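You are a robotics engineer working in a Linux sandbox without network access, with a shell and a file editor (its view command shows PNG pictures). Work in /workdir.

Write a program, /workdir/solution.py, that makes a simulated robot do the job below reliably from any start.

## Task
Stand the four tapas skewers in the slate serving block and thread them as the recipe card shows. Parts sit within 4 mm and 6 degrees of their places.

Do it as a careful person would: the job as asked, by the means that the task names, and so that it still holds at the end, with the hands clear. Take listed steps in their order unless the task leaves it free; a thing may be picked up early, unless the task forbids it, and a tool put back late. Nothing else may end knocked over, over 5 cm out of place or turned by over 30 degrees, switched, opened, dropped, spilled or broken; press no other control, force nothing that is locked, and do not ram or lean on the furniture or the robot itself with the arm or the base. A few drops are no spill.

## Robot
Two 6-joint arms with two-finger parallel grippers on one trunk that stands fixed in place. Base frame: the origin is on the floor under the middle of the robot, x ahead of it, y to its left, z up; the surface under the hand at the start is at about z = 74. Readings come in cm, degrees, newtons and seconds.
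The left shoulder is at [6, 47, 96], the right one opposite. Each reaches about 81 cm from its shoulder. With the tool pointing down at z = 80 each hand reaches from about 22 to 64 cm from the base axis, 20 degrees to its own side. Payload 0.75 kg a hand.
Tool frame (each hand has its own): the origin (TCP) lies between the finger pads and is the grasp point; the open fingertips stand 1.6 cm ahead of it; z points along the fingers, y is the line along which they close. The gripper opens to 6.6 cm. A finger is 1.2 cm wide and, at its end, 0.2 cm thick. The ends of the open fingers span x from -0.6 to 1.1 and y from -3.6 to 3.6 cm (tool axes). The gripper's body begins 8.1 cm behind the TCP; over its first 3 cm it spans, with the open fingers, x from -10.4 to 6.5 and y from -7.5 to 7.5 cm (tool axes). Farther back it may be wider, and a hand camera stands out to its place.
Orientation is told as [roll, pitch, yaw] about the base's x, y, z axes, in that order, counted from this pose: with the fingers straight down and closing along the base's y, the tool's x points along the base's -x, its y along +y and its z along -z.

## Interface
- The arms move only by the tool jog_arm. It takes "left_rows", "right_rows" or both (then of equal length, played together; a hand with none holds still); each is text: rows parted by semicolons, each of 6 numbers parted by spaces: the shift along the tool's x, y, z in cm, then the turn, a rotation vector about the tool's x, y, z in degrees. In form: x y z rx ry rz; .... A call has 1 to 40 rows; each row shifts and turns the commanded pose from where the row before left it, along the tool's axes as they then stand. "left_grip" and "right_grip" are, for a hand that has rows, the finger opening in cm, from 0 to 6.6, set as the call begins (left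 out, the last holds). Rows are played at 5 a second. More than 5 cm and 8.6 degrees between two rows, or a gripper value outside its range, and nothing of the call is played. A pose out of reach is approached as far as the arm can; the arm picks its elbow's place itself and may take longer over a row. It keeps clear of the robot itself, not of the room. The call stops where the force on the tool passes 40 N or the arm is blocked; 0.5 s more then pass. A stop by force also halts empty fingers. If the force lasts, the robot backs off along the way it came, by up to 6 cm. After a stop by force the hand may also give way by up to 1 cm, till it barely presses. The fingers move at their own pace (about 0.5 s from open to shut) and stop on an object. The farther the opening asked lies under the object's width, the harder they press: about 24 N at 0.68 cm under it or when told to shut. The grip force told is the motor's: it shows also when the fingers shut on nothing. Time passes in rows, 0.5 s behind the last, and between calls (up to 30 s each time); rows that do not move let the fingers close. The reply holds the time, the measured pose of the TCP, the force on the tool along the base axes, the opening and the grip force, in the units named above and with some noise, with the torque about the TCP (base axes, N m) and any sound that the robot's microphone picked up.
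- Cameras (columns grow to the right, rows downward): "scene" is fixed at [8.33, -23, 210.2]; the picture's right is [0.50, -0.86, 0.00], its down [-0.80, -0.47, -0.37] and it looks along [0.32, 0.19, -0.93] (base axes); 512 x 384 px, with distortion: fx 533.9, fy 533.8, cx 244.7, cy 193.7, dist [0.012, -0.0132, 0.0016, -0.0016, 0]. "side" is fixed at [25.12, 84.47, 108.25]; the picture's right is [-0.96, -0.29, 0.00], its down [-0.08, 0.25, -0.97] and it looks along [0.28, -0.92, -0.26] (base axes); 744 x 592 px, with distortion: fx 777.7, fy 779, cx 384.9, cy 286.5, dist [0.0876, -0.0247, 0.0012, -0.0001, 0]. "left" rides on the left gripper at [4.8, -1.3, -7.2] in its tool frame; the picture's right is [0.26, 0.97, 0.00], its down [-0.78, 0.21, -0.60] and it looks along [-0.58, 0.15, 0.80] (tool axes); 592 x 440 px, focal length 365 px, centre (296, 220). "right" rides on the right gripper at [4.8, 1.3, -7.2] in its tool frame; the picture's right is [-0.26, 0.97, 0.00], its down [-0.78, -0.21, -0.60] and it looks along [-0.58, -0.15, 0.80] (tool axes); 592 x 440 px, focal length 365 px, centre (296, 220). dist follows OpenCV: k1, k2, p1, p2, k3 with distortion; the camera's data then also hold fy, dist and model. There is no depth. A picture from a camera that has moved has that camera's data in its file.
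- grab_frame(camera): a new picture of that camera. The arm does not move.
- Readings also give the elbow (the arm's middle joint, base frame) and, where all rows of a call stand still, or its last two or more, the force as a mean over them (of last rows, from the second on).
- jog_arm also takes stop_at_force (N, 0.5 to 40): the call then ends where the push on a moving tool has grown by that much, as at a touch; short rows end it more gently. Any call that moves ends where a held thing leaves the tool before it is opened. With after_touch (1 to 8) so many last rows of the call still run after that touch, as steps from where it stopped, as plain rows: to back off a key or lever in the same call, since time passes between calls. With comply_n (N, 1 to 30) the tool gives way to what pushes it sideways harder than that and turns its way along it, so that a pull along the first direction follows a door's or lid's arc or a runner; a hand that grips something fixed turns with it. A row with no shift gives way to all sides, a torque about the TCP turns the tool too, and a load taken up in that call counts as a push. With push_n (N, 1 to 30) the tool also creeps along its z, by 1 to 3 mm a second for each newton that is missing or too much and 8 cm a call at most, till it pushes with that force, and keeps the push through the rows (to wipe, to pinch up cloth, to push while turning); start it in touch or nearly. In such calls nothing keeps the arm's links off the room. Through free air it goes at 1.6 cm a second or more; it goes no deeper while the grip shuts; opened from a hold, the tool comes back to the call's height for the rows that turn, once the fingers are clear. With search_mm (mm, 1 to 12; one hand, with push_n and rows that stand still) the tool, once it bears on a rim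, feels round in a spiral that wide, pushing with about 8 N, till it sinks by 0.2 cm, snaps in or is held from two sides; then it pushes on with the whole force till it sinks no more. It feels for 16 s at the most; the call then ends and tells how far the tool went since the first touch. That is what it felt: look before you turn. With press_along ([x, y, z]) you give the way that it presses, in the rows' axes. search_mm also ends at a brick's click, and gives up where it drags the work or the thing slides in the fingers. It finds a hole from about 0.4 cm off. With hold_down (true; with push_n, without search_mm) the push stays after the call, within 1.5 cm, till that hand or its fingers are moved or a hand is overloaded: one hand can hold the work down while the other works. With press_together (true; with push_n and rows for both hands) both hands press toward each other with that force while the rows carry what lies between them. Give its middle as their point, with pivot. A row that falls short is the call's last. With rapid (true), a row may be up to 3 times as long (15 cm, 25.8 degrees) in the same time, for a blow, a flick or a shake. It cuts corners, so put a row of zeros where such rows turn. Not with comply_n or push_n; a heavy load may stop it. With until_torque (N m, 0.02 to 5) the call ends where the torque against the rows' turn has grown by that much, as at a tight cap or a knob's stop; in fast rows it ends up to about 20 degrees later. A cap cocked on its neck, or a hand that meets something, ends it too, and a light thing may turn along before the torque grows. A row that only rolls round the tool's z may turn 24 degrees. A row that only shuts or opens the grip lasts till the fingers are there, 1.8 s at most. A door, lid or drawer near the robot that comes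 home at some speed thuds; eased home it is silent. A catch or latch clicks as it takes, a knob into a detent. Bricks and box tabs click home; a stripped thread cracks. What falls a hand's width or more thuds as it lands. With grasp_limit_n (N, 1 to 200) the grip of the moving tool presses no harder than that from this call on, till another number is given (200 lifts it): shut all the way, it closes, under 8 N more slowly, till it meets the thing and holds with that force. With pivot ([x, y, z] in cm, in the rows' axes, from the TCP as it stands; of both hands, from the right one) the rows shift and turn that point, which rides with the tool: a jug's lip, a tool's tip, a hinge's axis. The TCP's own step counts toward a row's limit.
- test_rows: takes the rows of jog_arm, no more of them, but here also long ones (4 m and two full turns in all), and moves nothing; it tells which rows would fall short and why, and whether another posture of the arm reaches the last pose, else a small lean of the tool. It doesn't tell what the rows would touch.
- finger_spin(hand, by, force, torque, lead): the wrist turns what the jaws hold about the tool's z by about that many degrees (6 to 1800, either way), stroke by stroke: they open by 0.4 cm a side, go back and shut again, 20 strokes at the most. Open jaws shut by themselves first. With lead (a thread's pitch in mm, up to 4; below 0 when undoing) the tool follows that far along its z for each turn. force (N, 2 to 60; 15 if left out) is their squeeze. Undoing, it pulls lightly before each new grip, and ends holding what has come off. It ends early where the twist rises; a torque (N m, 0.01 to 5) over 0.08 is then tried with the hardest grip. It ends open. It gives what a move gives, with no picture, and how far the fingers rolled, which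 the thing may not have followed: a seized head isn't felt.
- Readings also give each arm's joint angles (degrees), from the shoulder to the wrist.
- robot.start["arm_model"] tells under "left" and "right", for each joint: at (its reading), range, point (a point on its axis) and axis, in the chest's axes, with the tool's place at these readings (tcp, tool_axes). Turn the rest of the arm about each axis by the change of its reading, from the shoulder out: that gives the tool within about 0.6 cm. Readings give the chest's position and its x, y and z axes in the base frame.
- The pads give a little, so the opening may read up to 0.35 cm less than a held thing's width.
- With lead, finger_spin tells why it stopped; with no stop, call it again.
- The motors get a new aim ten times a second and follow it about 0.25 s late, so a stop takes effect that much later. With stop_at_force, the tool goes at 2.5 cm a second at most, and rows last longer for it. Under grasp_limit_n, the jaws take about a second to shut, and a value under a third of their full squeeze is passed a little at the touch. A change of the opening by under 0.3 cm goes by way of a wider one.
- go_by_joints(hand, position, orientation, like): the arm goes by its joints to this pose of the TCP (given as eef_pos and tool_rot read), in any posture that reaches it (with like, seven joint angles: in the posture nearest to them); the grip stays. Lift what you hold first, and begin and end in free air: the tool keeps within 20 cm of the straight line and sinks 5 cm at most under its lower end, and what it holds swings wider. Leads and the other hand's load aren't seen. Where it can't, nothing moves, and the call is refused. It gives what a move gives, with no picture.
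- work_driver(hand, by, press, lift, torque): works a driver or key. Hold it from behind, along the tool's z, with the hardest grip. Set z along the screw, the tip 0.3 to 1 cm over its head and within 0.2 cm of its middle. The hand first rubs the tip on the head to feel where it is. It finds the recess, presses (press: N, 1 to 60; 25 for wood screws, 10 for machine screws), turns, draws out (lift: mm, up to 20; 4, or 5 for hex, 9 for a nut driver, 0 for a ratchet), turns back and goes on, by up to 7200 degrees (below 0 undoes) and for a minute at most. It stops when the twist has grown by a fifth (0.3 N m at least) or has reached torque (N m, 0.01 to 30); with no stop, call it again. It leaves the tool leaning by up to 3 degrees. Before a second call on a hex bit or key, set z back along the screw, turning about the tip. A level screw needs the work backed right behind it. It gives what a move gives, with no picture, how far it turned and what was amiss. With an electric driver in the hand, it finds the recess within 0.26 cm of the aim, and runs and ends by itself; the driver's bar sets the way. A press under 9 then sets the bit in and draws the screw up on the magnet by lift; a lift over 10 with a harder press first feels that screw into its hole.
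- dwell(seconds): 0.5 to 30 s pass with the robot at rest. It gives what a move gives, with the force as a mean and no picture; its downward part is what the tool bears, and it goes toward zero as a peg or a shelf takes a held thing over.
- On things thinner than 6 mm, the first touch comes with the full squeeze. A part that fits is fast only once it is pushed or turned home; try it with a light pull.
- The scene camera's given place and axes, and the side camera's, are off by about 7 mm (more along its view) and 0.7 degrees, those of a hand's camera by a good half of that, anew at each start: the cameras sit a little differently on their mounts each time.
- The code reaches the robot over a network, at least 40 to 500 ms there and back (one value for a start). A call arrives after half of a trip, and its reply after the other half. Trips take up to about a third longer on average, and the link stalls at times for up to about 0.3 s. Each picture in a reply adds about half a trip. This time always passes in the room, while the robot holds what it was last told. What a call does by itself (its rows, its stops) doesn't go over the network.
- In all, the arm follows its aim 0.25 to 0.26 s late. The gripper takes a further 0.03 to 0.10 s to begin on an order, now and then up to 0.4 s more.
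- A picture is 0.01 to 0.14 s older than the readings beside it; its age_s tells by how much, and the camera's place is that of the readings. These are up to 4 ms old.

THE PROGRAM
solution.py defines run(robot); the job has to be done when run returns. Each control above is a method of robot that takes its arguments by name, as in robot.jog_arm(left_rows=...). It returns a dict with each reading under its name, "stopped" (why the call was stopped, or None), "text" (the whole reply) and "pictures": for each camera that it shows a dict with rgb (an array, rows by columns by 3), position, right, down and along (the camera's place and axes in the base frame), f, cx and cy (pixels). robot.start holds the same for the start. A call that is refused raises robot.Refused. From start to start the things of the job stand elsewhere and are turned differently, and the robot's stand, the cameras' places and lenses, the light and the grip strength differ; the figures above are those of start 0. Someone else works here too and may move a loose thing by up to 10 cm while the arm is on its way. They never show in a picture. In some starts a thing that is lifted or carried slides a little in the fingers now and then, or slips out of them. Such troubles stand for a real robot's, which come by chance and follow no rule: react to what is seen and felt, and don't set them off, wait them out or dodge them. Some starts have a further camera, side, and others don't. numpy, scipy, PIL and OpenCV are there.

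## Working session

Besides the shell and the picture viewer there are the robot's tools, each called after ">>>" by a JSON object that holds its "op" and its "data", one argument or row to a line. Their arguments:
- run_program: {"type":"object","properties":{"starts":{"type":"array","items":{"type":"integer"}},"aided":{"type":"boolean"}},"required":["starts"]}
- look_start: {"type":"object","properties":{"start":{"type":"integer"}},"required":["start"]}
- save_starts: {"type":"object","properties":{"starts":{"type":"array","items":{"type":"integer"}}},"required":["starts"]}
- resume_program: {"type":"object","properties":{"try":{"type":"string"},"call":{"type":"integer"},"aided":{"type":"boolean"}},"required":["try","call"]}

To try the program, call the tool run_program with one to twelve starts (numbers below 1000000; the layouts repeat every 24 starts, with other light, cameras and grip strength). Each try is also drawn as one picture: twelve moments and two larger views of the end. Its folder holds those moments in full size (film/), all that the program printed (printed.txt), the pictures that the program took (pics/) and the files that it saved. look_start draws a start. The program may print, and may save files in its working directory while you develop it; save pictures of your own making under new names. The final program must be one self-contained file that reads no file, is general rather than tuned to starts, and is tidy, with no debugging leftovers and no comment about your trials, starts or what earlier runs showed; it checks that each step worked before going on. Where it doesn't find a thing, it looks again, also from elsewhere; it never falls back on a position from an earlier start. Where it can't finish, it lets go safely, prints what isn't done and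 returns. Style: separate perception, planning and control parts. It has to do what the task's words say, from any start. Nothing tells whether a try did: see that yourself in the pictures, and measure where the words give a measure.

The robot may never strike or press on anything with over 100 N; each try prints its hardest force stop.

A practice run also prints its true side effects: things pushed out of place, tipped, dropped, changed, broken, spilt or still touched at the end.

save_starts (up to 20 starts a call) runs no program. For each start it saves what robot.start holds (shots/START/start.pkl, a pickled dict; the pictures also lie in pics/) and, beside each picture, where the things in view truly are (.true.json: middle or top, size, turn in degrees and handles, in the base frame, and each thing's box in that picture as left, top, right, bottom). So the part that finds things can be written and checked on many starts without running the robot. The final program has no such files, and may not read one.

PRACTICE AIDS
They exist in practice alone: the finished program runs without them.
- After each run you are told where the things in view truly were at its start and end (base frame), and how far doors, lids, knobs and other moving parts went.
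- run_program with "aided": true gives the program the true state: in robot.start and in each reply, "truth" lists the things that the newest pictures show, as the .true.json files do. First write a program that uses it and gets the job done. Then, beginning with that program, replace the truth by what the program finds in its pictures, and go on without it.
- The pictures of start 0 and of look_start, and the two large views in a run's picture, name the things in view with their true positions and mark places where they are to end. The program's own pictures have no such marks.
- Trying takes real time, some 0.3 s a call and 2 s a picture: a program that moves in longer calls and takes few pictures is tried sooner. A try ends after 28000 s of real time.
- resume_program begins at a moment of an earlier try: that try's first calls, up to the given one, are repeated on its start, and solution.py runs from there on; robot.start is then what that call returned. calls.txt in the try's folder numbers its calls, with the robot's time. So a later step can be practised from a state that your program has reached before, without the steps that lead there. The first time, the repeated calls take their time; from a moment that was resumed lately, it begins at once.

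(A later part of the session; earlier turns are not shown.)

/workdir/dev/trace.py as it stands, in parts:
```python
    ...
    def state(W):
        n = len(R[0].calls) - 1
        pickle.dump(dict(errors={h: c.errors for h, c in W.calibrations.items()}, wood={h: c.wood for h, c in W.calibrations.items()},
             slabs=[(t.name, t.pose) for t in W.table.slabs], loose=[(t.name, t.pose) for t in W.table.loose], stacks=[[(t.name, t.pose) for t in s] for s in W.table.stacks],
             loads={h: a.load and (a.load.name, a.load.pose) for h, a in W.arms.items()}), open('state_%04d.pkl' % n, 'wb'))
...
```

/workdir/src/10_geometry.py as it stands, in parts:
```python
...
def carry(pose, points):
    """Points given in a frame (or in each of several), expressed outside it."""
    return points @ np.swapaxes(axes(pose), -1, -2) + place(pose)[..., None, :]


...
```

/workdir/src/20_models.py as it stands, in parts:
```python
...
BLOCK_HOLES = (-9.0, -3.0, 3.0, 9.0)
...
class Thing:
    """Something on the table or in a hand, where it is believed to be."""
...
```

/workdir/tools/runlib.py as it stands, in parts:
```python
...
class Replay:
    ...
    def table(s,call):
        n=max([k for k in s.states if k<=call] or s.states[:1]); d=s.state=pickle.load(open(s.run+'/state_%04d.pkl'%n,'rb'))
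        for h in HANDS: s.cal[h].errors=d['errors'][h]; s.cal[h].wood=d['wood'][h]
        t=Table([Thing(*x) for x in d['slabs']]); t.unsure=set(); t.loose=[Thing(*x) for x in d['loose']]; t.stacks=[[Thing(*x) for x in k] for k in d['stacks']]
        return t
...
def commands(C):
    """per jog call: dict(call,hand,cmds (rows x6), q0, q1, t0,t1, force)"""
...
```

View /workdir/view/sheet_031.png

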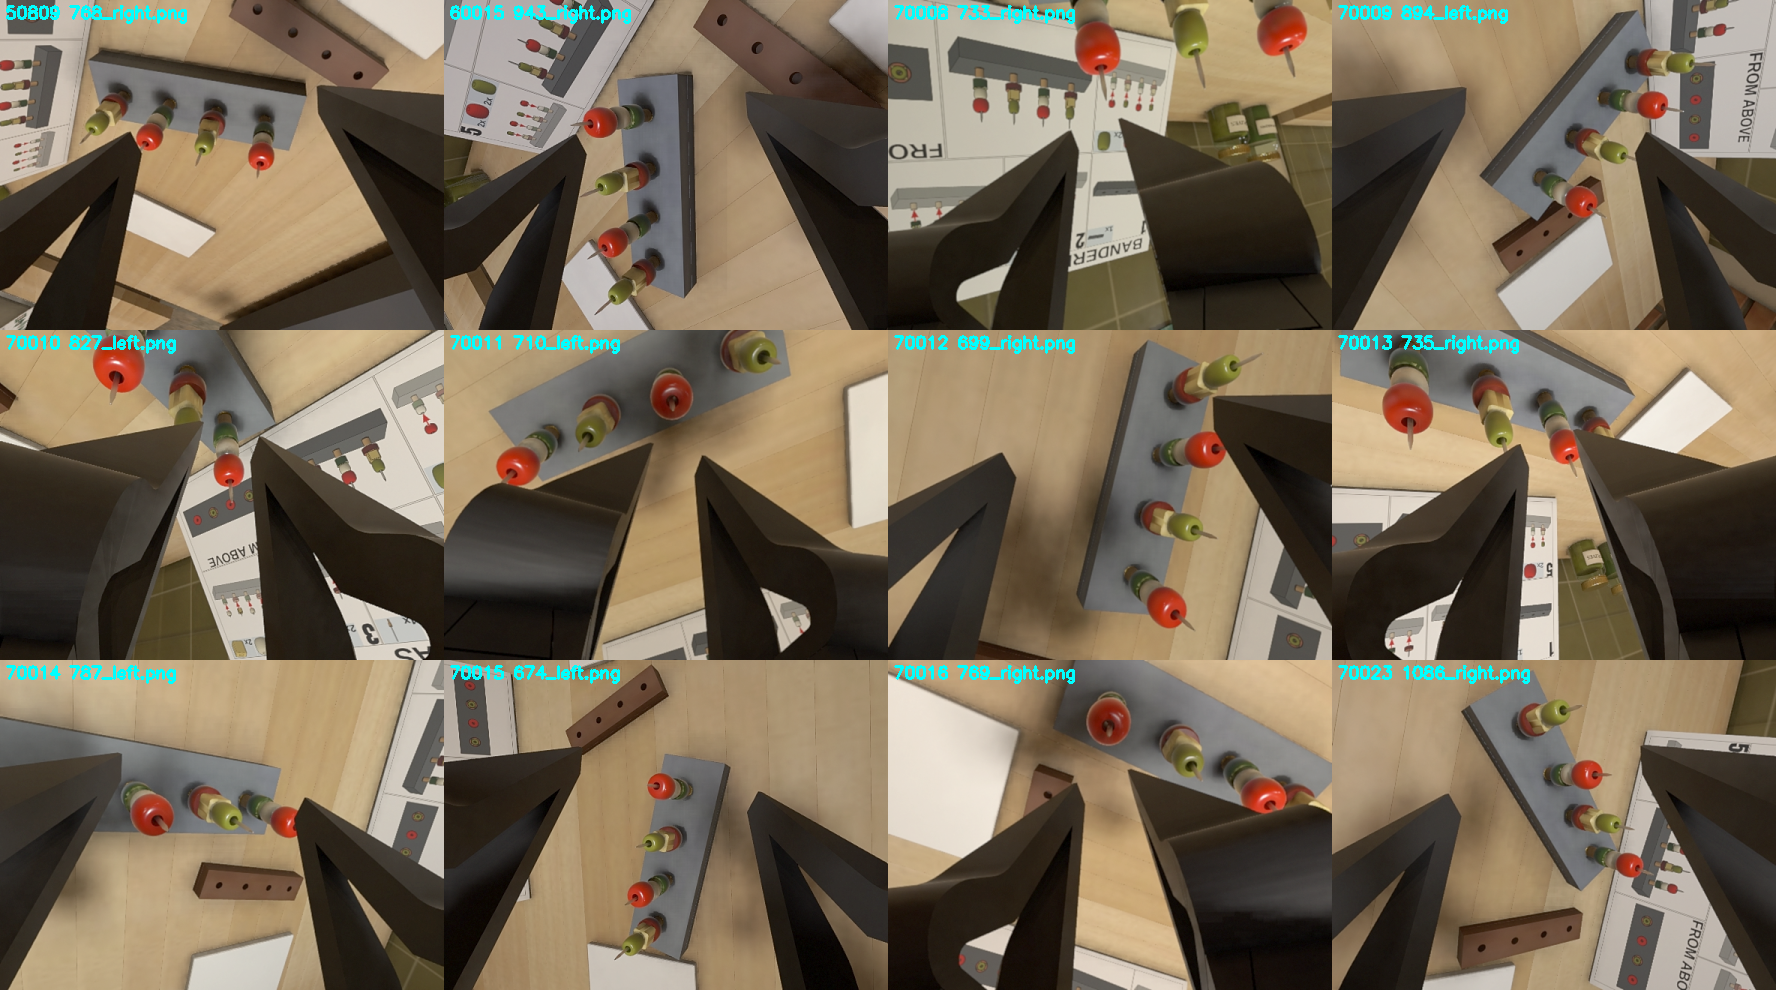

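```bash
cd /workdir && sed -n '1,400p' runs/031_start70009/notes.txt | awk '$1>=72 && $1<=210' | cut -c1-220 | head -150; cat src/50_arm.py
```

```text
72  seated 0.26 skewer [-0.01  0.09  0.04] t1.6  4 
72  seated 0.19 skewer [ 0.11 -0.21 -0.01] t9.4  4 
72  seated 0.16 skewer [ 0.02 -0.11 -0.01] t3.6  4 
72  seated 0.31 skewer [-0.11 -0.27 -0.03] t6.4  4 
72  seated 0.89 skewer [ 0.03 -0.02  0.  ] t0.2  4 
72  seated 0.90 skewer [ 0.04 -0.02  0.03] t0.3  4 
72  seated 0.90 skewer [ 0.05 -0.01  0.01] t0.4  4 
72  seated 0.90 skewer [ 0.07 -0.01  0.02] t0.3  4 
72 update 31 views; missing {} stacks [0, 0, 0, 0] blk [58.72 -9.15 74.  ] ['chorizo [62.2  19.1  75.49] t48 h-1']
72 === right skewer [ 53.88 -21.92  77.81] t0 h0 -> 0 cost 8.2 lean 45 drop 0.0 open 3.0
77  seated 0.93 skewer [-0.05  0.02  0.04] t0.2  2 
77  seated 0.93 skewer [-0.    0.01 -0.  ] t0.2  2 
77  follow 0.93 skewer [ 53.83 -21.9   77.85] t0 h0 d [-0.05  0.02  0.04] 2
79  track skewer [ 53.83 -21.92  77.87] t0 h0
81  track skewer [ 53.83 -21.92  77.88] t0 h0
85  held 0.95 [ 0.49 -0.01  1.46] moved 0.19 1.7 axis [-0.72 -0.02 -0.69] w 1.28
91  held 0.96 [ 0.45 -0.02  1.5 ] moved 0.06 2.3 axis [-0.75 -0.02 -0.66] w 1.28
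91  hole [ 0.04 -0.01  0.05] 3
94  enter False -3,4/0.70 4,5/-0.09 [-2.7, -2.7, 6.1] p22 r1
101  held 0.96 [ 0.45 -0.03  1.54] moved 0.04 1.0 axis [-0.76 -0.02 -0.65] w 1.28
101  hole [ 0.02 -0.06  0.08] 3
107  enter False 40,23/0.88 -21,-16/0.28 6,-5/1.13 -2,0/0.73 -2,8/-0.08 [0.7, 0.9, 1.1] p25 r-20
114  held 0.97 [ 0.43 -0.03  1.55] moved 0.03 2.2 axis [-0.73 -0.02 -0.68] w 1.28
114  hole [ 0.03 -0.06  0.05] 3
121  enter False 25,15/1.27 1,13/0.86 -7,-12/0.80 -13,-5/0.78 -4,-2/0.68 2,-9/-0.09 [1.1, 1.0, 3.0] p29 r-16
128  held 0.95 [ 0.52 -0.03  1.67] moved 0.15 3.3 axis [-0.69 -0.01 -0.72] w 1.28
128  hole [ 0.01 -0.02  0.07] 3
133  enter False 17,-46/1.91 0,-9/1.50 -6,-2/1.17 19,1/0.00 [-7.4, -4.7, 4.2] p34 r4
140  held 0.95 [ 0.51 -0.03  1.69] moved 0.02 1.0 axis [-0.68 -0.01 -0.73] w 1.28
140  hole [0.01 0.   0.04] 3
144  enter False -9,13/0.16 -1,1/1.26 17,-3/-0.06 [-6.0, -4.3, 3.7] p34 r5
151  held 0.95 [ 0.5  -0.04  1.71] moved 0.03 1.1 axis [-0.67 -0.01 -0.74] w 1.28
151  hole [ 0.04 -0.03  0.03] 3
158  enter False -29,17/0.43 -5,14/0.34 -12,-14/0.10 -11,0/0.40 -8,-3/0.48 -6,6/-0.06 [-1.2, -1.2, 1.4] p36 r6
159 !!! Setback the skewer does not go into its place
172  seated 0.91 skewer [-0.2  -0.05 -0.03] t0.2  2 
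172  seated 0.90 skewer [-0.   -0.   -0.01] t0.4  2 
172  follow 0.91 skewer [ 57.9  -22.    77.79] t0 h0 d [-0.2  -0.05 -0.03] 2
172  follow 0.93 manchego [55.86 18.49 76.22] t1 h67 d [ 0.01  0.05 -0.01] 2
172  follow 0.96 manchego [59.22 12.76 75.01] t0 h21 d [ 0.02  0.03 -0.01] 2
172  follow 0.85 onion [ 50.5  -29.    76.15] t0 h0 d [ 0.14  0.23 -0.01] 2
172  follow 0.86 onion [37.33 -4.97 74.96] t0 h0 d [-0.05  0.01 -0.  ] 2
172 update 4 views; missing {} stacks [0, 0, 0, 0] blk [58.69 -9.15 74.  ] ['chorizo [62.2  19.1  75.49] t48 h-1']
172 === right skewer [ 53.83 -21.92  77.88] t0 h0 -> 0 cost 9.9 lean 0 drop 0.0 open 1.3
179  held 0.94 [ 0.49 -0.03  1.75] moved 0.04 0.7 axis [-0.67 -0.01 -0.74] w 1.28
179  hole [0.05 0.   0.03] 3
190  enter True -15,-9/0.36 -13,-13/1.87 -0,15/1.81 2,16/1.49 -17,4/1.39 -15,-6/1.44 7,-2/1.78 -3,-5/1.53 -7,-3/1.51 -6,-6/-0.35 [-5.9, -4.6, 0.7] p37 r7
191  held 0.92 [ 0.46 -0.03  1.78] moved 0.04 3.1 axis [-0.63 -0.   -0.78] w 1.28
193 !!! Setback the skewer stuck on its way down
196 !!! Setback the right arm was stopped: stopped in row 4 (right hand): the force on the tool passed its limit at 40 N (the readings are from after the stop); the commanded pose is now the measured one
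209 update 4 views; missing {} stacks [0, 0, 0, 0] blk [58.73 -9.11 74.  ] ['chorizo [62.2  19.1  75.49] t48 h-1']
209 === lay down


# =============================================================================
# Control: one arm
# =============================================================================

GRIP_FORCE = 20.0


class Setback(Exception):
    """A step did not go as planned; the things have to be looked at again."""


class Rethink(Exception):
    """A thing lies or sits otherwise than a move was planned for; the move has to be planned anew."""


class Arm:
    """Moves an arm to true tool poses, leading each joint by what it sags and what its friction holds back."""

    SAG = np.radians([0.0, 1.5, 0.75, 0.0, 0.1, 0.0])
    FRICTION = np.radians([0.2, 0.2, 0.5, 0.15, 0.3, 0.22])
    LOADED_FRICTION = np.radians([0.0, 0.85, 0.05, 0.0, 0.0, 0.0])
    SLACK, CREEPING_SLACK = np.radians(0.04), np.radians([0.03, 0.1, 0.08, 0.08, 0.08, 0.08])

    def __init__(self, robot, hand):
        self.robot, self.hand = robot, hand
        self.read(robot.start)
        mount = inverse(forward(hand, self.joints)) @ camera_pose(robot.start["pictures"][hand])
        self.calibration = Calibration(hand, mount, View(robot.start["pictures"][hand]))
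        self.load, self.way_out, self.parked = None, None, False
        self.sense = np.zeros(6)
        self.surplus = np.zeros((2, 6))
        self.command = self.joints - self.lag(self.joints, self.sense)

    def read(self, reply):
        self.joints = backward(self.hand, pose_from_reading(reply[self.hand + "_eef_pos"], reply[self.hand + "_tool_rot"]))
        self.opening = min(reply[self.hand + "_grip_width"], WIDEST)

    def call(self, control, **arguments):
        try:
            reply = control(**arguments)
        except self.robot.Refused as refusal:
            raise Setback(f"the {self.hand} arm refused a move: {refusal}") from refusal
        self.read(reply)
        self.parked = False
        if reply["stopped"]:
            self.command = self.joints - self.lag(self.joints, self.sense)
            raise Setback(f"the {self.hand} arm was stopped: {reply['stopped']}")

    @property
    def tool(self):
        return self.calibration.tool(self.joints)

    def lag(self, joints, sense):
        """By how much joints rest beyond their commands, after moving in a sense from -1 to 1."""
        load = gravity_load(self.hand, joints)
        learnt = 0.5 * ((1 - sense) * self.surplus[0] + (1 + sense) * self.surplus[1])
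        return self.SAG * load - (self.FRICTION + self.LOADED_FRICTION * np.abs(load)) * sense + learnt

    def jump(self, tool):
        """Goes to a pose in free air by the robot's own way, which also ties the command to a known pose."""
        joints = self.calibration.joints_for(tool)
        asked = forward(self.hand, joints)
        self.sense = np.sign(joints - self.joints)
        self.call(self.robot.go_by_joints, hand=self.hand, position=place(asked).tolist(),
                  orientation=reading_angles(asked).tolist())
        self.command = joints

    def rows_to(self, commands):
        """The rows of jog_arm that lead through joint commands, none of them too long."""
        rows = []
        for command in commands:
            distance, angle = gap(forward(self.hand, self.command), forward(self.hand, command))
            count = int(max(distance / 4.6, angle / np.radians(7.8))) + 1
            poses = forward(self.hand, np.linspace(self.command, command, count + 1))
            steps = twist_of(inverse(poses[:-1]) @ poses[1:])
            rows += [[*step[3:], *np.degrees(step[:3])] for step in steps]
            self.command = command
        return rows

    def play(self, rows, **options):
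        for first in range(0, len(rows), 40):
            text = "; ".join(" ".join(f"{value:.5f}" for value in row) for row in rows[first:first + 40])
            self.call(self.robot.jog_arm, **{self.hand + "_rows": text}, **options)

    def follow(self, path, rest=2, free=True, slack=SLACK, **options):
        """Passes through joint readings, one a row. In free air, what is left over at the end is learnt."""
        commands, before = [], self.joints
        for joints in path:
            self.sense = np.clip(self.sense + (joints - before) / slack, -1.0, 1.0)
            commands.append(joints - self.lag(joints, self.sense))
            before = joints
        self.play(self.rows_to(commands) + [[0.0] * 6] * rest, **options)
        distance, angle = gap(forward(self.hand, self.joints), forward(self.hand, path[-1]))
        if distance > 3.5 or angle > np.radians(7.0):
            self.command = self.joints - self.lag(self.joints, self.sense)
            raise Setback(f"the {self.hand} arm fell short of its way")
        if free:
            share = np.array([1 - self.sense, 1 + self.sense]) / (1 + self.sense**2)
            self.surplus = np.clip(self.surplus + share * (self.joints - path[-1]), -0.015, 0.015)

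    def travel(self, path, **options):
        """Follows a finely spaced route at travelling speed, starting and ending gently."""
        count = len(path)
        rows = int(count / 3.0) + 3
        progress = np.cumsum(np.minimum(np.minimum(np.arange(1, rows + 1), np.arange(rows, 0, -1)), 3.0))
        self.follow(path[np.maximum(np.round(progress / progress[-1] * count).astype(int) - 1, 0)], **options)

    def glide(self, tool, step=1.0, **options):
        self.follow(straight(self.calibration, self.tool, tool, step), **options)

    def locate(self, point, joints=None):
        """Where a point of the tool is, or would be at other joint readings."""
        return carry(self.calibration.tool(self.joints if joints is None else joints), point[None])[0]

    def creep(self, joints, free=True):
        """Goes a short way, with the joints that need not move resting in the middle of their friction."""
        rows = 1 + int(gap(self.tool, self.calibration.tool(joints))[0] / 0.5)
        self.sense = np.zeros(6)
        self.follow(np.linspace(self.joints, joints, rows + 1)[1:], free=free, slack=self.CREEPING_SLACK)

    def sink(self, point, height, free=True):
        """Takes a point of the tool to a height by the shoulder alone, whose arc is steep and does not waver."""
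        self.creep(sinking(self.calibration, self.joints, point, height), free)

    def aim(self, point, target):
        """Sets the other joints so that sinking will take a point of the tool to a target, keeping above it.

        The higher the point has drifted, the less is gained by going on, since a long way down spoils the aim.
        """
        for _ in range(8):
            miss = np.linalg.norm(self.locate(point, sinking(self.calibration, self.joints, point, target[2])) - target)
            if miss < 0.05 + 0.15 * max(self.locate(point)[2] - target[2] - 1.4, 0.0):
                return
            joints = creeping(self.calibration, self.joints, point, target)
            joints[1] = min(self.joints[1], sinking(self.calibration, joints, point, target[2] + 0.45)[1])
            self.creep(joints)

    def fingers_at(self, opening):
        return {self.hand + "_grip": float(np.clip(opening, 0.0, WIDEST))}

    def wait(self, rows, **options):
        self.play([[0.0] * 6] * rows, **options)

    def grip(self, opening=0.0):
        self.wait(7, grasp_limit_n=GRIP_FORCE, **self.fingers_at(opening))

    def release(self, width):
        self.load = None
        self.wait(4, **self.fingers_at(width + RELEASE + 0.1))

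    def holds_load(self):
        return self.load is not None and abs(self.opening - pressed_width(self.load)) < 0.5

    def carrying(self, pose, height=0.0):
        """The tool pose that has the load at a height above a pose."""
        return shifted(pose @ inverse(self.load.pose), height * UP)

    def look(self):
        picture = self.robot.grab_frame(camera=self.hand)["pictures"][self.hand]
        return self.calibration.view(picture, self.joints, self.opening)
```

```bash
cd /workdir && sed -n '85,200p' runs/031_start70009/calls.txt | cut -c1-200 | head -130; cat tools/showcalls.py
```

```text
85 272.5 s grab_frame
86 278.8 s jog_arm
87 279.1 s grab_frame
88 284.2 s jog_arm
89 284.6 s grab_frame
90 288.7 s jog_arm
91 289.2 s grab_frame
92 291.6 s jog_arm
93 293.5 s jog_arm
94 295.7 s jog_arm
95 297.5 s jog_arm
96 300.9 s jog_arm
97 301.3 s grab_frame
98 306.8 s jog_arm
99 307.1 s grab_frame
100 310.8 s jog_arm
101 311.2 s grab_frame
102 313.4 s jog_arm
103 315.4 s jog_arm
104 317.1 s jog_arm
105 318.6 s jog_arm
106 320.2 s jog_arm
107 322.3 s jog_arm
108 324.1 s jog_arm
109 326.8 s jog_arm
110 327.2 s grab_frame
111 331.7 s jog_arm
112 332.2 s grab_frame
113 335.6 s jog_arm
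114 336.0 s grab_frame
115 337.9 s jog_arm
116 339.8 s jog_arm
117 341.2 s jog_arm
118 342.8 s jog_arm
119 344.3 s jog_arm
120 345.8 s jog_arm
121 347.9 s jog_arm
122 349.8 s jog_arm
123 354.0 s jog_arm
124 354.4 s grab_frame
125 359.9 s jog_arm
126 360.3 s grab_frame
127 365.0 s jog_arm
128 365.4 s grab_frame
129 367.7 s jog_arm
130 369.2 s jog_arm
131 370.9 s jog_arm
132 372.4 s jog_arm
133 374.7 s jog_arm
134 376.6 s jog_arm
135 379.5 s jog_arm
136 379.9 s grab_frame
137 383.9 s jog_arm
138 384.3 s grab_frame
139 387.4 s jog_arm
140 387.7 s grab_frame
141 389.5 s jog_arm
142 391.2 s jog_arm
143 392.7 s jog_arm
144 395.1 s jog_arm
145 397.0 s jog_arm
146 399.5 s jog_arm
147 399.9 s grab_frame
148 403.9 s jog_arm
149 404.3 s grab_frame
150 408.4 s jog_arm
151 408.8 s grab_frame
152 410.9 s jog_arm
153 412.6 s jog_arm
154 414.1 s jog_arm
155 415.7 s jog_arm
156 417.4 s jog_arm
157 418.9 s jog_arm
158 420.8 s jog_arm
159 422.7 s jog_arm
160 424.1 s jog_arm
161 425.6 s jog_arm
162 428.1 s jog_arm
163 429.3 s go_by_joints
164 435.0 s jog_arm
165 435.4 s grab_frame
166 438.9 s jog_arm
167 439.3 s grab_frame
168 443.0 s jog_arm
169 443.4 s grab_frame
170 450.3 s jog_arm
171 456.6 s jog_arm
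172 456.9 s grab_frame
173 465.5 s jog_arm
174 471.2 s jog_arm
175 471.6 s grab_frame
176 475.6 s jog_arm
177 476.1 s grab_frame
178 479.0 s jog_arm
179 479.4 s grab_frame
180 481.4 s jog_arm
181 482.9 s jog_arm
182 484.4 s jog_arm
183 485.9 s jog_arm
184 487.4 s jog_arm
185 488.9 s jog_arm
186 490.4 s jog_arm
187 491.9 s jog_arm
188 493.4 s jog_arm
189 494.9 s jog_arm
190 497.2 s jog_arm
191 497.6 s grab_frame
192 499.5 s jog_arm
193 502.6 s jog_arm
194 504.1 s jog_arm
195 505.8 s jog_arm
196 507.4 s jog_arm
197 508.8 s jog_arm
198 511.7 s jog_arm
199 512.8 s go_by_joints
200 518.7 s jog_arm
import sys, glob, cv2, numpy as np
run, name, cols = 'runs/' + sys.argv[1], sys.argv[2], int(sys.argv[3])
grabs = [int(l.split()[0]) for l in open(run + '/calls.txt') if 'grab_frame' in l]
files = [f for f in sorted(glob.glob(run + '/pics/*.png'), key=lambda f: int(f.split('/')[-1].split('_')[0])) if '/000_' not in f]
by = dict(zip(grabs, files)); ims = []
for a in sys.argv[4:]:
    lo, hi = (map(int, a.split('-')) if '-' in a else (int(a), int(a)))
    for k in grabs:
        if lo <= k <= hi:
            im = cv2.resize(cv2.imread(by[k]), (385, 286), interpolation=cv2.INTER_AREA); im = np.uint8(255 * (im / 255.) ** 0.75)
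            cv2.putText(im, '%d %s' % (k, by[k].split('_')[-1][0]), (4, 16), 0, .6, (0, 255, 255), 2); ims.append(im)
ims += [0 * ims[0]] * (-len(ims) % cols)
cv2.imwrite('view/' + name + '.png', np.vstack([np.hstack(ims[i:i + cols]) for i in range(0, len(ims), cols)]))
```

```bash
cd /workdir && python3 tools/showcalls.py runs/031_start70009 a70009 4 85-200 && echo done
```

```text
Traceback (most recent call last):
  File "/workdir/tools/showcalls.py", line 3, in <module>
    grabs = [int(l.split()[0]) for l in open(run + '/calls.txt') if 'grab_frame' in l]
                                        ~~~~^^^^^^^^^^^^^^^^^^^^
FileNotFoundError: [Errno 2] No such file or directory: 'runs/runs/031_start70009/calls.txt'
```

```bash
cd /workdir && python3 tools/showcalls.py 031_start70009 a70009 4 87 89 91 101 114 128 140 151 179 191 202 204 && echo done; cat dev/trace.py | head -120; cat tools/runlib.py
```

```text
done


def _trace():
    g = globals(); R = []
    def note(*a): R[0].note(*a)
    def tru(name, at):
        c = [t for t in R[0].truth or [] if SHORT.get(t['name']) == name]
        if not c: return ''
        t = min(c, key=lambda t: np.linalg.norm(np.array(t['centre']) - at)); return 'TRUE %s y%.0f t%.0f' % (t['centre'], t['yaw'], t['tilt'])
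    def wrap(owner, name, before=None, after=None):
        f = g[name] if owner is None else getattr(owner, name)
        def w(*a, **k):
            if before: before(*a, **k)
            r = f(*a, **k)
            if after: after(r, *a, **k)
            return r
        if owner is None: g[name] = w
        else: setattr(owner, name, w)
    def show(t): return '%s %s t%.0f h%.0f' % (t.name, place(t.pose), np.degrees(tilt_of(t.pose)), np.degrees(own_heading(t)))
    def state(W):
        n = len(R[0].calls) - 1
        pickle.dump(dict(errors={h: c.errors for h, c in W.calibrations.items()}, wood={h: c.wood for h, c in W.calibrations.items()},
             slabs=[(t.name, t.pose) for t in W.table.slabs], loose=[(t.name, t.pose) for t in W.table.loose], stacks=[[(t.name, t.pose) for t in s] for s in W.table.stacks],
             loads={h: a.load and (a.load.name, a.load.pose) for h, a in W.arms.items()}), open('state_%04d.pkl' % n, 'wb'))
    WP = []  # hooks_first
    import os
    START = int(os.getcwd().split('start')[-1]) if 'start' in os.getcwd() else -1
    if 'hooks' in g: g['hooks'](START, wrap, note, WP)
    wrap(Workplace, '__init__', after=lambda r, s, *a: WP.append(s))
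    wrap(None, 'calibrate', after=lambda r, *a: note('calibrated', r))
    wrap(None, 'next_move', before=lambda *a: state(WP[0]), after=lambda m, *a: note('=== NONE' if m is None else '=== %s %s -> %s cost %.1f lean %.0f drop %.1f open %.1f' % (m.hand, show(m.thing), m.berth.hole if m.berth.hole is not None else place(m.berth.pose), m.cost, np.degrees(tilt_of(m.pick.tool)), m.way.drop, m.pick.opening)))
    wrap(Table, 'update', after=lambda r, s, v: note('update', len(v), 'views; missing', dict(s.missing()), 'stacks', [len(x) for x in s.stacks], 'blk', place(s.block.pose), [show(t) for t in s.loose if is_lying(t)]))
    wrap(Table, 'follow', after=lambda r, s, t, v, b: note(' follow %.2f' % r.merit, show(r.thing), 'd', place(r.thing.pose) - place(t.pose), len(v)))
    wrap(None, 'fit_seated', after=lambda r, t, v, b: note(' seated %.2f' % r.merit, t.name, place(r.thing.pose) - place(t.pose), 't%.1f' % np.degrees(tilt_of(r.thing.pose)), 'yaw %.1f' % np.degrees(off_square(own_heading(r.thing) - heading_of(WP[0].table.block.pose[:3, 0]))) if t.name == 'manchego' else '', len(v), tru(t.name, place(t.pose))))
    wrap(Handling, 'track', after=lambda r, s, v: note(' track', show(s.thing)))
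    wrap(None, 'fit_held', after=lambda r, l, v: note(' held %.2f' % r.merit, place(r.thing.pose), 'moved %.2f %.1f' % (gap(l.pose, r.thing.pose)[0], np.degrees(gap(l.pose, r.thing.pose)[1])), 'axis', r.thing.pose[:3, 2], 'w %.2f' % v.opening))
    wrap(Handling, 'find_hole', after=lambda r, s, v: note(' hole', r - place(s.berth.pose) + UP, len(v)))
    wrap(None, 'fit_standing', after=lambda r, t, v, *a: len(a) > 1 and note(' tip %.2f' % r.edges, along_axis(Thing('skewer', r.pose), SKEWER_TIP) - along_axis(t, SKEWER_TIP), 't%.1f' % np.degrees(tilt_of(r.pose)), len(v), tru('skewer', place(t.pose))))
    CR = []
    AIM = []
    def crept(r, s, *a, **k):
        if not AIM: return
        end, m = AIM; Rr = about(2, heading_of(m - SHOULDER[s.hand]))
        CR.append('%.0f,%.0f/%.2f' % (*((s.locate(end, sinking(s.calibration, s.joints, end, m[2] - 0.05)) - m) @ Rr)[:2] * 100, s.locate(end)[2] - m[2]))
    wrap(Arm, 'creep', after=crept)
    def entering(s, m): CR.clear(); AIM[:] = [carry(inverse(s.pointing(m)), m[None])[0], m]
    wrap(Handling, 'enter', before=entering, after=lambda r, s, m: (AIM.clear(), note(' enter', r, *CR, R[0].last.get(s.arm.hand + '_force'), 'p%.0f r%.0f' % tuple(np.degrees(s.arm.joints[[4, 3]])))))
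    wrap(Handling, 'slide_home', after=lambda r, s, m, mid: note(' home', place(s.arm.tool) - place(s.pointing(mid - (s.berth.entry - ENTRY - s.way.drop) * UP)), R[0].last.get(s.arm.hand + '_force')))
    wrap(None, 'set_right', before=lambda w, p: (CR.clear(), state(w), note('=== right', show(p))), after=lambda r, w, p: note(' righted', r, *CR))
    wrap(None, 'lay_down', before=lambda w, a: note('=== lay down'))
    for E in (Setback, Rethink):
        def init(s, *a, E=E): Exception.__init__(s, *a); note('!!!', E.__name__, *a)
        E.__init__ = init
    g['TROUBLES'] = (Setback,)
    inner = g['run']
    def run(robot):
        R.append(Recorder(robot))
        try: inner(R[0])
        except Exception:
            import traceback; note(traceback.format_exc()); print(traceback.format_exc()[-500:])
        R[0].save(); note('END cpu %.0f clock %.0f' % (time.process_time(), R[0].last.get('clock', 0)))
    g['run'] = run
_trace()
from lib import *
def load(run):
    """calls and the pictures of a recorded run"""
    C=pickle.load(open(run+'/calls.pkl','rb'))
    files=[f for f in sorted(glob.glob(run+'/pics/*.png'),key=lambda f:int(f.split('/')[-1].split('_')[0])) if '/000_' not in f]
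    P=[]; last=C[0][2]
    for k,(n,kw,r) in enumerate(C):
        if k==0 or isinstance(r,str): continue
        if 'left_eef_pos' in r: last=r
        if n=='grab_frame':
            c=kw['camera']; P.append(dict(call=k,cam=c,meta=r['pictures'][c],file=files[len(P)] if len(P)<len(files) else None,r=last,truth=r.get('truth')))
            assert P[-1]['file'] is None or c in P[-1]['file'],(P[-1]['file'],c)
    return C,P
def joints_of(h,r): return backward(h,pose_from_reading(r[h+'_eef_pos'],r[h+'_tool_rot']))
def mkview(cal,p): h=p['cam']; return cal[h].view(picture(p),joints_of(h,p['r']),min(6.6,p['r'][h+'_grip_width']))
def calibrated(run,verbose=True):
    s=int(run.split('start')[1])
    if os.path.exists(run+'/calls.pkl'):
        C,P=load(run); st=C[0][2]; sel={h:[p for p in P if p['cam']==h][1:9] for h in HANDS}
    else:
        st=start(s); P=oldrun(run); sel={h:[p for p in P if p['cam']==h and p['tag'] in ('cal','')][:12] for h in HANDS}
    cal={h:Calibration(h,inverse(pose_from_reading(st[h+'_eef_pos'],st[h+'_tool_rot']))@camera_pose(st['pictures'][h]),View(start(0)['pictures'][h])) for h in HANDS}
    views={h:[mkview(cal,p) for p in sel[h]] for h in HANDS}
    T=truethings(truth(s%24)); b=[x for x in T if x.name=='block'][0]; true=b.pose.copy(); t=time.time()
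    q=calibrate(cal,b,views); off=b.pose@inverse(true)
    if verbose:
        print(run,q,'blk err',twist_of(inverse(true)@b.pose),'%.1f s'%(time.time()-t))
        for h in HANDS: e=cal[h].errors; print('  ',np.degrees(e[:6]),np.degrees(e[6:10]),e[10:13],np.degrees(e[13:16]),e[16:])
    for x in T:
        if x is not b: x.pose=off@x.pose
    return cal,b,T,P,off
def surveyed(run):
    cal,b,T,P,off=calibrated(run,False); V=[]
    for p in P:
        if p['cam'] in HANDS:
            v=mkview(cal,p); o=[h for h in HANDS if h!=p['cam']][0]; v.screens+=arm_bodies(o,joints_of(o,p['r']),6.6); V.append(v)
    p=P[0]; sc=View(picture(p)); sc.screens=[x for h in HANDS for x in arm_bodies(h,joints_of(h,p['r']),6.6)]; sc.wood=table_tone([sc])
    return cal,b,T,V,sc
RUNS=[f'runs/010_start{s}' for s in (1,2,6,11,13,14,15,16,19,21,22,23)]
class Replay:
    def __init__(s,run):
        s.run=run='/workdir/runs/'+run; s.C,s.P=load(run); st=s.C[0][2]; s.by={p['call']:p for p in s.P}
        s.cal={h:Calibration(h,inverse(pose_from_reading(st[h+'_eef_pos'],st[h+'_tool_rot']))@camera_pose(st['pictures'][h]),View(dict(st['pictures'][h],rgb=np.zeros((440,592,3),np.uint8)))) for h in HANDS}
        s.states=sorted(int(f[-8:-4]) for f in glob.glob(run+'/state_*.pkl')); s.table(0)
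    def table(s,call):
        n=max([k for k in s.states if k<=call] or s.states[:1]); d=s.state=pickle.load(open(s.run+'/state_%04d.pkl'%n,'rb'))
        for h in HANDS: s.cal[h].errors=d['errors'][h]; s.cal[h].wood=d['wood'][h]
        t=Table([Thing(*x) for x in d['slabs']]); t.unsure=set(); t.loose=[Thing(*x) for x in d['loose']]; t.stacks=[[Thing(*x) for x in k] for k in d['stacks']]
        return t
    def view(s,call): return mkview(s.cal,s.by[call])
    def pics(s,a,b): return [k for k in s.by if a<=k<=b]
    def show(s,calls,name,cols=3,z=0.7):
        ims=[]
        for k in calls:
            im=cv2.resize(cv2.imread(s.by[k]['file']),(int(592*z),int(440*z)),interpolation=cv2.INTER_AREA); cv2.putText(im,str(k),(4,16),0,.6,(0,255,255),2); ims.append(im)
        grid(ims,name,cols)
def grid(ims,name,cols=3):
    ims=list(ims)+[np.zeros_like(ims[0])]*(-len(ims)%cols)
    cv2.imwrite('/workdir/view/'+name+'.png',np.vstack([np.hstack(ims[i:i+cols]) for i in range(0,len(ims),cols)]))
def commands(C):
    """per jog call: dict(call,hand,cmds (rows x6), q0, q1, t0,t1, force)"""
    cmd={h:None for h in HANDS}; out=[]; last=C[0][2]
    for k,(n,kw,r) in enumerate(C):
        if k==0 or isinstance(r,str) or 'left_eef_pos' not in r: continue
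        if n=='go_by_joints': cmd[kw['hand']]=pose_from_reading(kw['position'],kw['orientation'])
        if n=='jog_arm':
            h='left' if 'left_rows' in kw else 'right'
            if cmd[h] is not None:
                before=backward(h,cmd[h]); P=[]
                for row in kw[h+'_rows'].split(';'):
                    v=np.array(row.split(),float); cmd[h]=cmd[h]@frame(v[:3],turn(np.radians(v[3:]))); P.append(cmd[h])
                out.append(dict(call=k,hand=h,c0=before,cmds=backward(h,np.array(P)),q0=joints_of(h,last),q1=joints_of(h,r),t0=last['clock'],t1=r['clock'],force=r[h+'_force'],stopped=r['stopped'],w=r[h+'_grip_width']))
                if r['stopped']: cmd[h]=None
        last=r
    return out
def views(R,a,b):
    V=[]
    for k in R.pics(a,b):
        p=R.by[k]
        if p['cam'] not in HANDS: continue
        v=R.view(k); o=[h for h in HANDS if h!=p['cam']][0]; v.screens+=arm_bodies(o,joints_of(o,p['r']),6.6); v.k=k; V.append(v)
    return V
```

View /workdir/view/a70009.png

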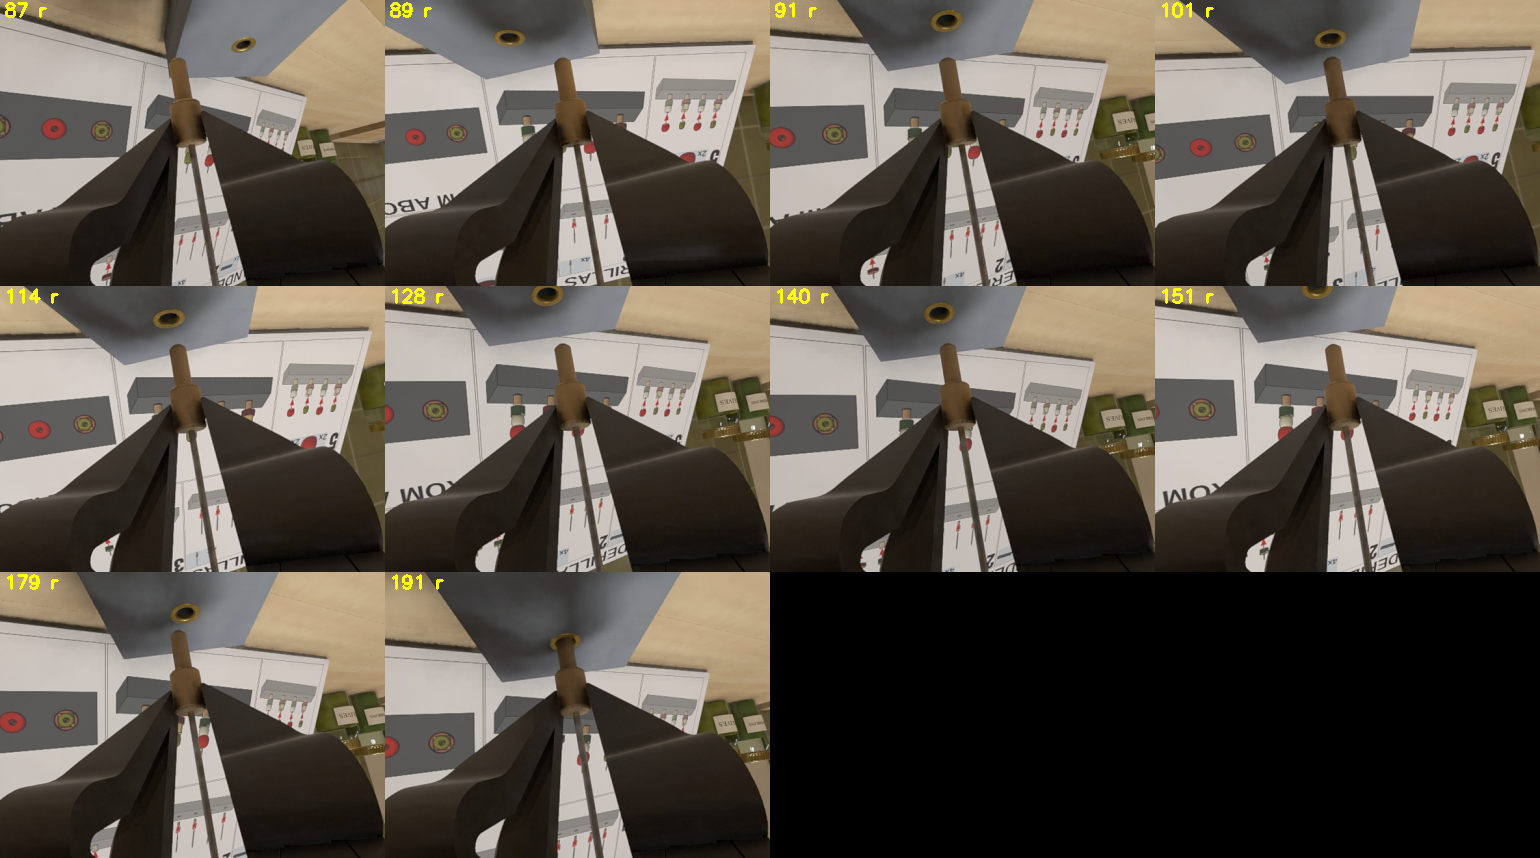

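```bash
cd /workdir && cat > tools/_t.py <<'EOF'
from runlib import *
R=Replay('031_start70009'); t=R.table(172)
ld=R.state['loads']['right']; print(ld[1])
hole=carry(t.block.pose,np.array([[BLOCK_HOLES[0],0,t.block.shape.half[2]]]))[0]; print('hole',hole)
for c in commands(R.C):
    if 90<=c['call']<=96 or 178<=c['call']<=199:
        tool=R.cal['right'].tool(c['q1']); sk=tool@ld[1]; th=Thing('skewer',sk)
        end=carry(sk,np.array([[0,0,th.shape.corners[:,2].min()]]))[0]
        ct=R.cal['right'].tool(c['cmds'][-1])
        print(c['call'],len(c['cmds']),'end',np.round(end-hole,2),'axis',np.round(sk[:3,2],2),'F',c['force'],'q',np.round(np.degrees(c['q1']),1),'cmd-q',np.round(np.degrees(c['cmds'][-1]-c['q1']),1),c['w'],c['stopped'] and 'STOP')
EOF
./py tools/_t.py
```

```text
[[ 0.19 -0.72 -0.67  0.5 ]
 [-0.97 -0.25 -0.01 -0.04]
 [-0.16  0.65 -0.74  1.71]
 [ 0.    0.    0.    1.  ]]
hole [66.93 -5.54 77.4 ]
90 15 end [ 0.62 -0.07  1.78] axis [-0.06 -0.04  1.  ] F [-1.6, -0.7, 0.8] q [ 34.   62.6 -48.9   1.   28.4   0.7] cmd-q [-0.1 -0.4 -0.6 -0.1 -0.2 -0.3] 1.28 None
92 6 end [0.91 0.49 1.7 ] axis [-0.12 -0.06  0.99] F [7.2, 5.3, -2.3] q [ 34.3  61.8 -45.2   0.2  22.    0.5] cmd-q [-0.  -2.5 -0.3  0.5 -0.1 -0.6] 1.28 None
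93 5 end [0.57 0.34 0.6 ] axis [-0.11 -0.06  0.99] F [-1.9, -1.5, 1.4] q [ 34.3  62.3 -44.7   0.3  21.8   0.6] cmd-q [-0.1 -0.2 -1.   0.5  0.2 -0.5] 1.28 None
94 6 end [ 0.46  0.28 -0.19] axis [-0.1  -0.06  0.99] F [-2.7, -2.7, 6.1] q [ 34.2  63.  -44.7   0.9  21.6   0.2] cmd-q [-0.   0.3 -1.  -0.   0.5 -0.1] 1.28 None
95 5 end [0.45 0.32 1.6 ] axis [-0.09 -0.06  0.99] F [3.4, 0.8, -3.6] q [ 34.2  61.3 -44.7   1.5  23.3   0.2] cmd-q [-0.1 -2.3 -1.3  0.   0.6 -0. ] 1.28 None
96 12 end [ 0.33 -4.09  1.78] axis [ 0.09 -0.1   0.99] F [-2.1, -1.3, 1.7] q [ 26.4  61.4 -48.5  27.   38.2 -26.2] cmd-q [-0.2  0.2 -2.1 -0.4  0.7  0.8] 1.28 None
178 9 end [ 0.08 -0.58  1.19] axis [0.01 0.   1.  ] F [-8.9, -4.8, 0.3] q [ 33.1  65.3 -55.7   5.7  37.1  -5.7] cmd-q [-0.   0.4 -2.7  0.   1.   0. ] 1.28 None
180 4 end [ 0.2  -0.01  1.14] axis [ 0. -0.  1.] F [-7.8, -5.2, 0.4] q [ 33.   67.1 -58.9   7.3  38.4  -7.9] cmd-q [ 0.1 -0.3 -1.2 -0.  -0.1  0. ] 1.28 None
181 3 end [ 0.02 -0.12  0.41] axis [0.01 0.   1.  ] F [3.1, 2.3, 0.8] q [ 33.1  67.4 -58.3   7.4  38.   -8. ] cmd-q [ 0.  -0.3 -1.7 -0.2  0.5  0.4] 1.28 None
182 3 end [0.36 0.05 1.92] axis [-0.01 -0.01  1.  ] F [7.4, 4.5, -1.9] q [ 33.   66.1 -58.    7.3  37.7  -8. ] cmd-q [ 0.2 -1.9 -1.8 -0.1  0.5  0.4] 1.28 None
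183 3 end [0.29 0.35 1.86] axis [-0.02 -0.02  1.  ] F [6.2, 3.7, -1.4] q [ 33.3  66.1 -57.7   7.2  36.9  -7.7] cmd-q [ 0.1 -1.1 -2.  -0.   1.   0.1] 1.28 None
184 3 end [0.25 0.33 1.53] axis [-0.01 -0.02  1.  ] F [6.6, 3.9, -1.0] q [ 33.3  66.2 -57.5   7.4  36.7  -7.9] cmd-q [-0.1 -1.3 -1.7 -0.2  0.7  0.3] 1.28 None
185 3 end [0.14 0.12 1.44] axis [-0.01 -0.01  1.  ] F [-3.8, -2.3, -1.1] q [ 33.2  66.1 -57.3   7.   37.2  -7.6] cmd-q [-0.2 -1.1 -1.6  0.2  0.4 -0. ] 1.28 None
186 3 end [0.22 0.05 1.49] axis [-0.01 -0.01  1.  ] F [0.9, 0.3, -1.6] q [ 33.1  66.1 -57.3   7.2  37.1  -7.7] cmd-q [-0.1 -1.1 -1.7 -0.   0.1  0.1] 1.28 None
187 3 end [0.45 0.25 1.83] axis [-0.02 -0.02  1.  ] F [4.7, 4.1, 0.0] q [ 33.1  66.2 -57.7   7.6  36.7  -8. ] cmd-q [ 0.2 -1.2 -1.3 -0.4  0.3  0.4] 1.28 None
188 3 end [0.33 0.13 1.57] axis [-0.01 -0.02  1.  ] F [2.9, 2.4, -1.0] q [ 33.1  66.1 -57.3   7.4  36.7  -7.8] cmd-q [ 0.  -1.2 -1.5 -0.2  0.8  0.2] 1.28 None
189 3 end [0.28 0.12 1.55] axis [-0.01 -0.02  1.  ] F [2.1, 1.5, -0.5] q [ 33.1  66.  -57.2   7.4  36.8  -7.8] cmd-q [ 0.2 -1.1 -1.6 -0.2  0.8  0.2] 1.28 None
190 7 end [-0.07 -0.14 -0.31] axis [ 0.01 -0.    1.  ] F [-5.9, -4.6, 0.7] q [ 33.1  67.5 -57.2   7.3  36.7  -7.6] cmd-q [ 0.   0.1 -1.6 -0.1  0.6 -0. ] 1.28 None
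192 6 end [0.35 0.13 1.64] axis [ 0.01 -0.01  1.  ] F [-15.2, -10.1, 3.7] q [ 33.   68.2 -62.3   7.3  40.8  -7.5] cmd-q [ -0.1   6.5 -10.8  -0.6   6.    0.6] 1.28 None
193 11 end [ 0.04 -0.03  0.76] axis [0.02 0.   1.  ] F [-8.4, -5.6, 2.0] q [ 33.2  68.2 -61.    6.8  40.2  -7.1] cmd-q [ -0.1   6.5 -12.1  -0.2   6.5   0.3] 1.28 None
194 3 end [ 0.05 -0.03  0.77] axis [0.02 0.   1.  ] F [-10.8, -6.5, 2.6] q [ 33.2  68.3 -61.1   6.8  40.3  -7.1] cmd-q [ -0.1   6.4 -12.   -0.2   6.5   0.3] 1.28 None
195 4 end [-0.12 -0.19  2.46] axis [0.03 0.02 1.  ] F [-7.2, -3.9, 1.2] q [ 33.2  67.7 -63.6   6.3  44.4  -6.6] cmd-q [ -0.2   5.  -11.7   0.    6.5   0.1] 1.28 None
196 8 end [-1.91 -1.61 -0.76] axis [0.08 0.05 1.  ] F [-6.8, -4.4, 0.4] q [ 33.1  64.6 -52.7   6.   40.4  -6.4] cmd-q [ -0.1 -16.8   3.7  -0.2   7.5   0.5] 1.28 STOP
```

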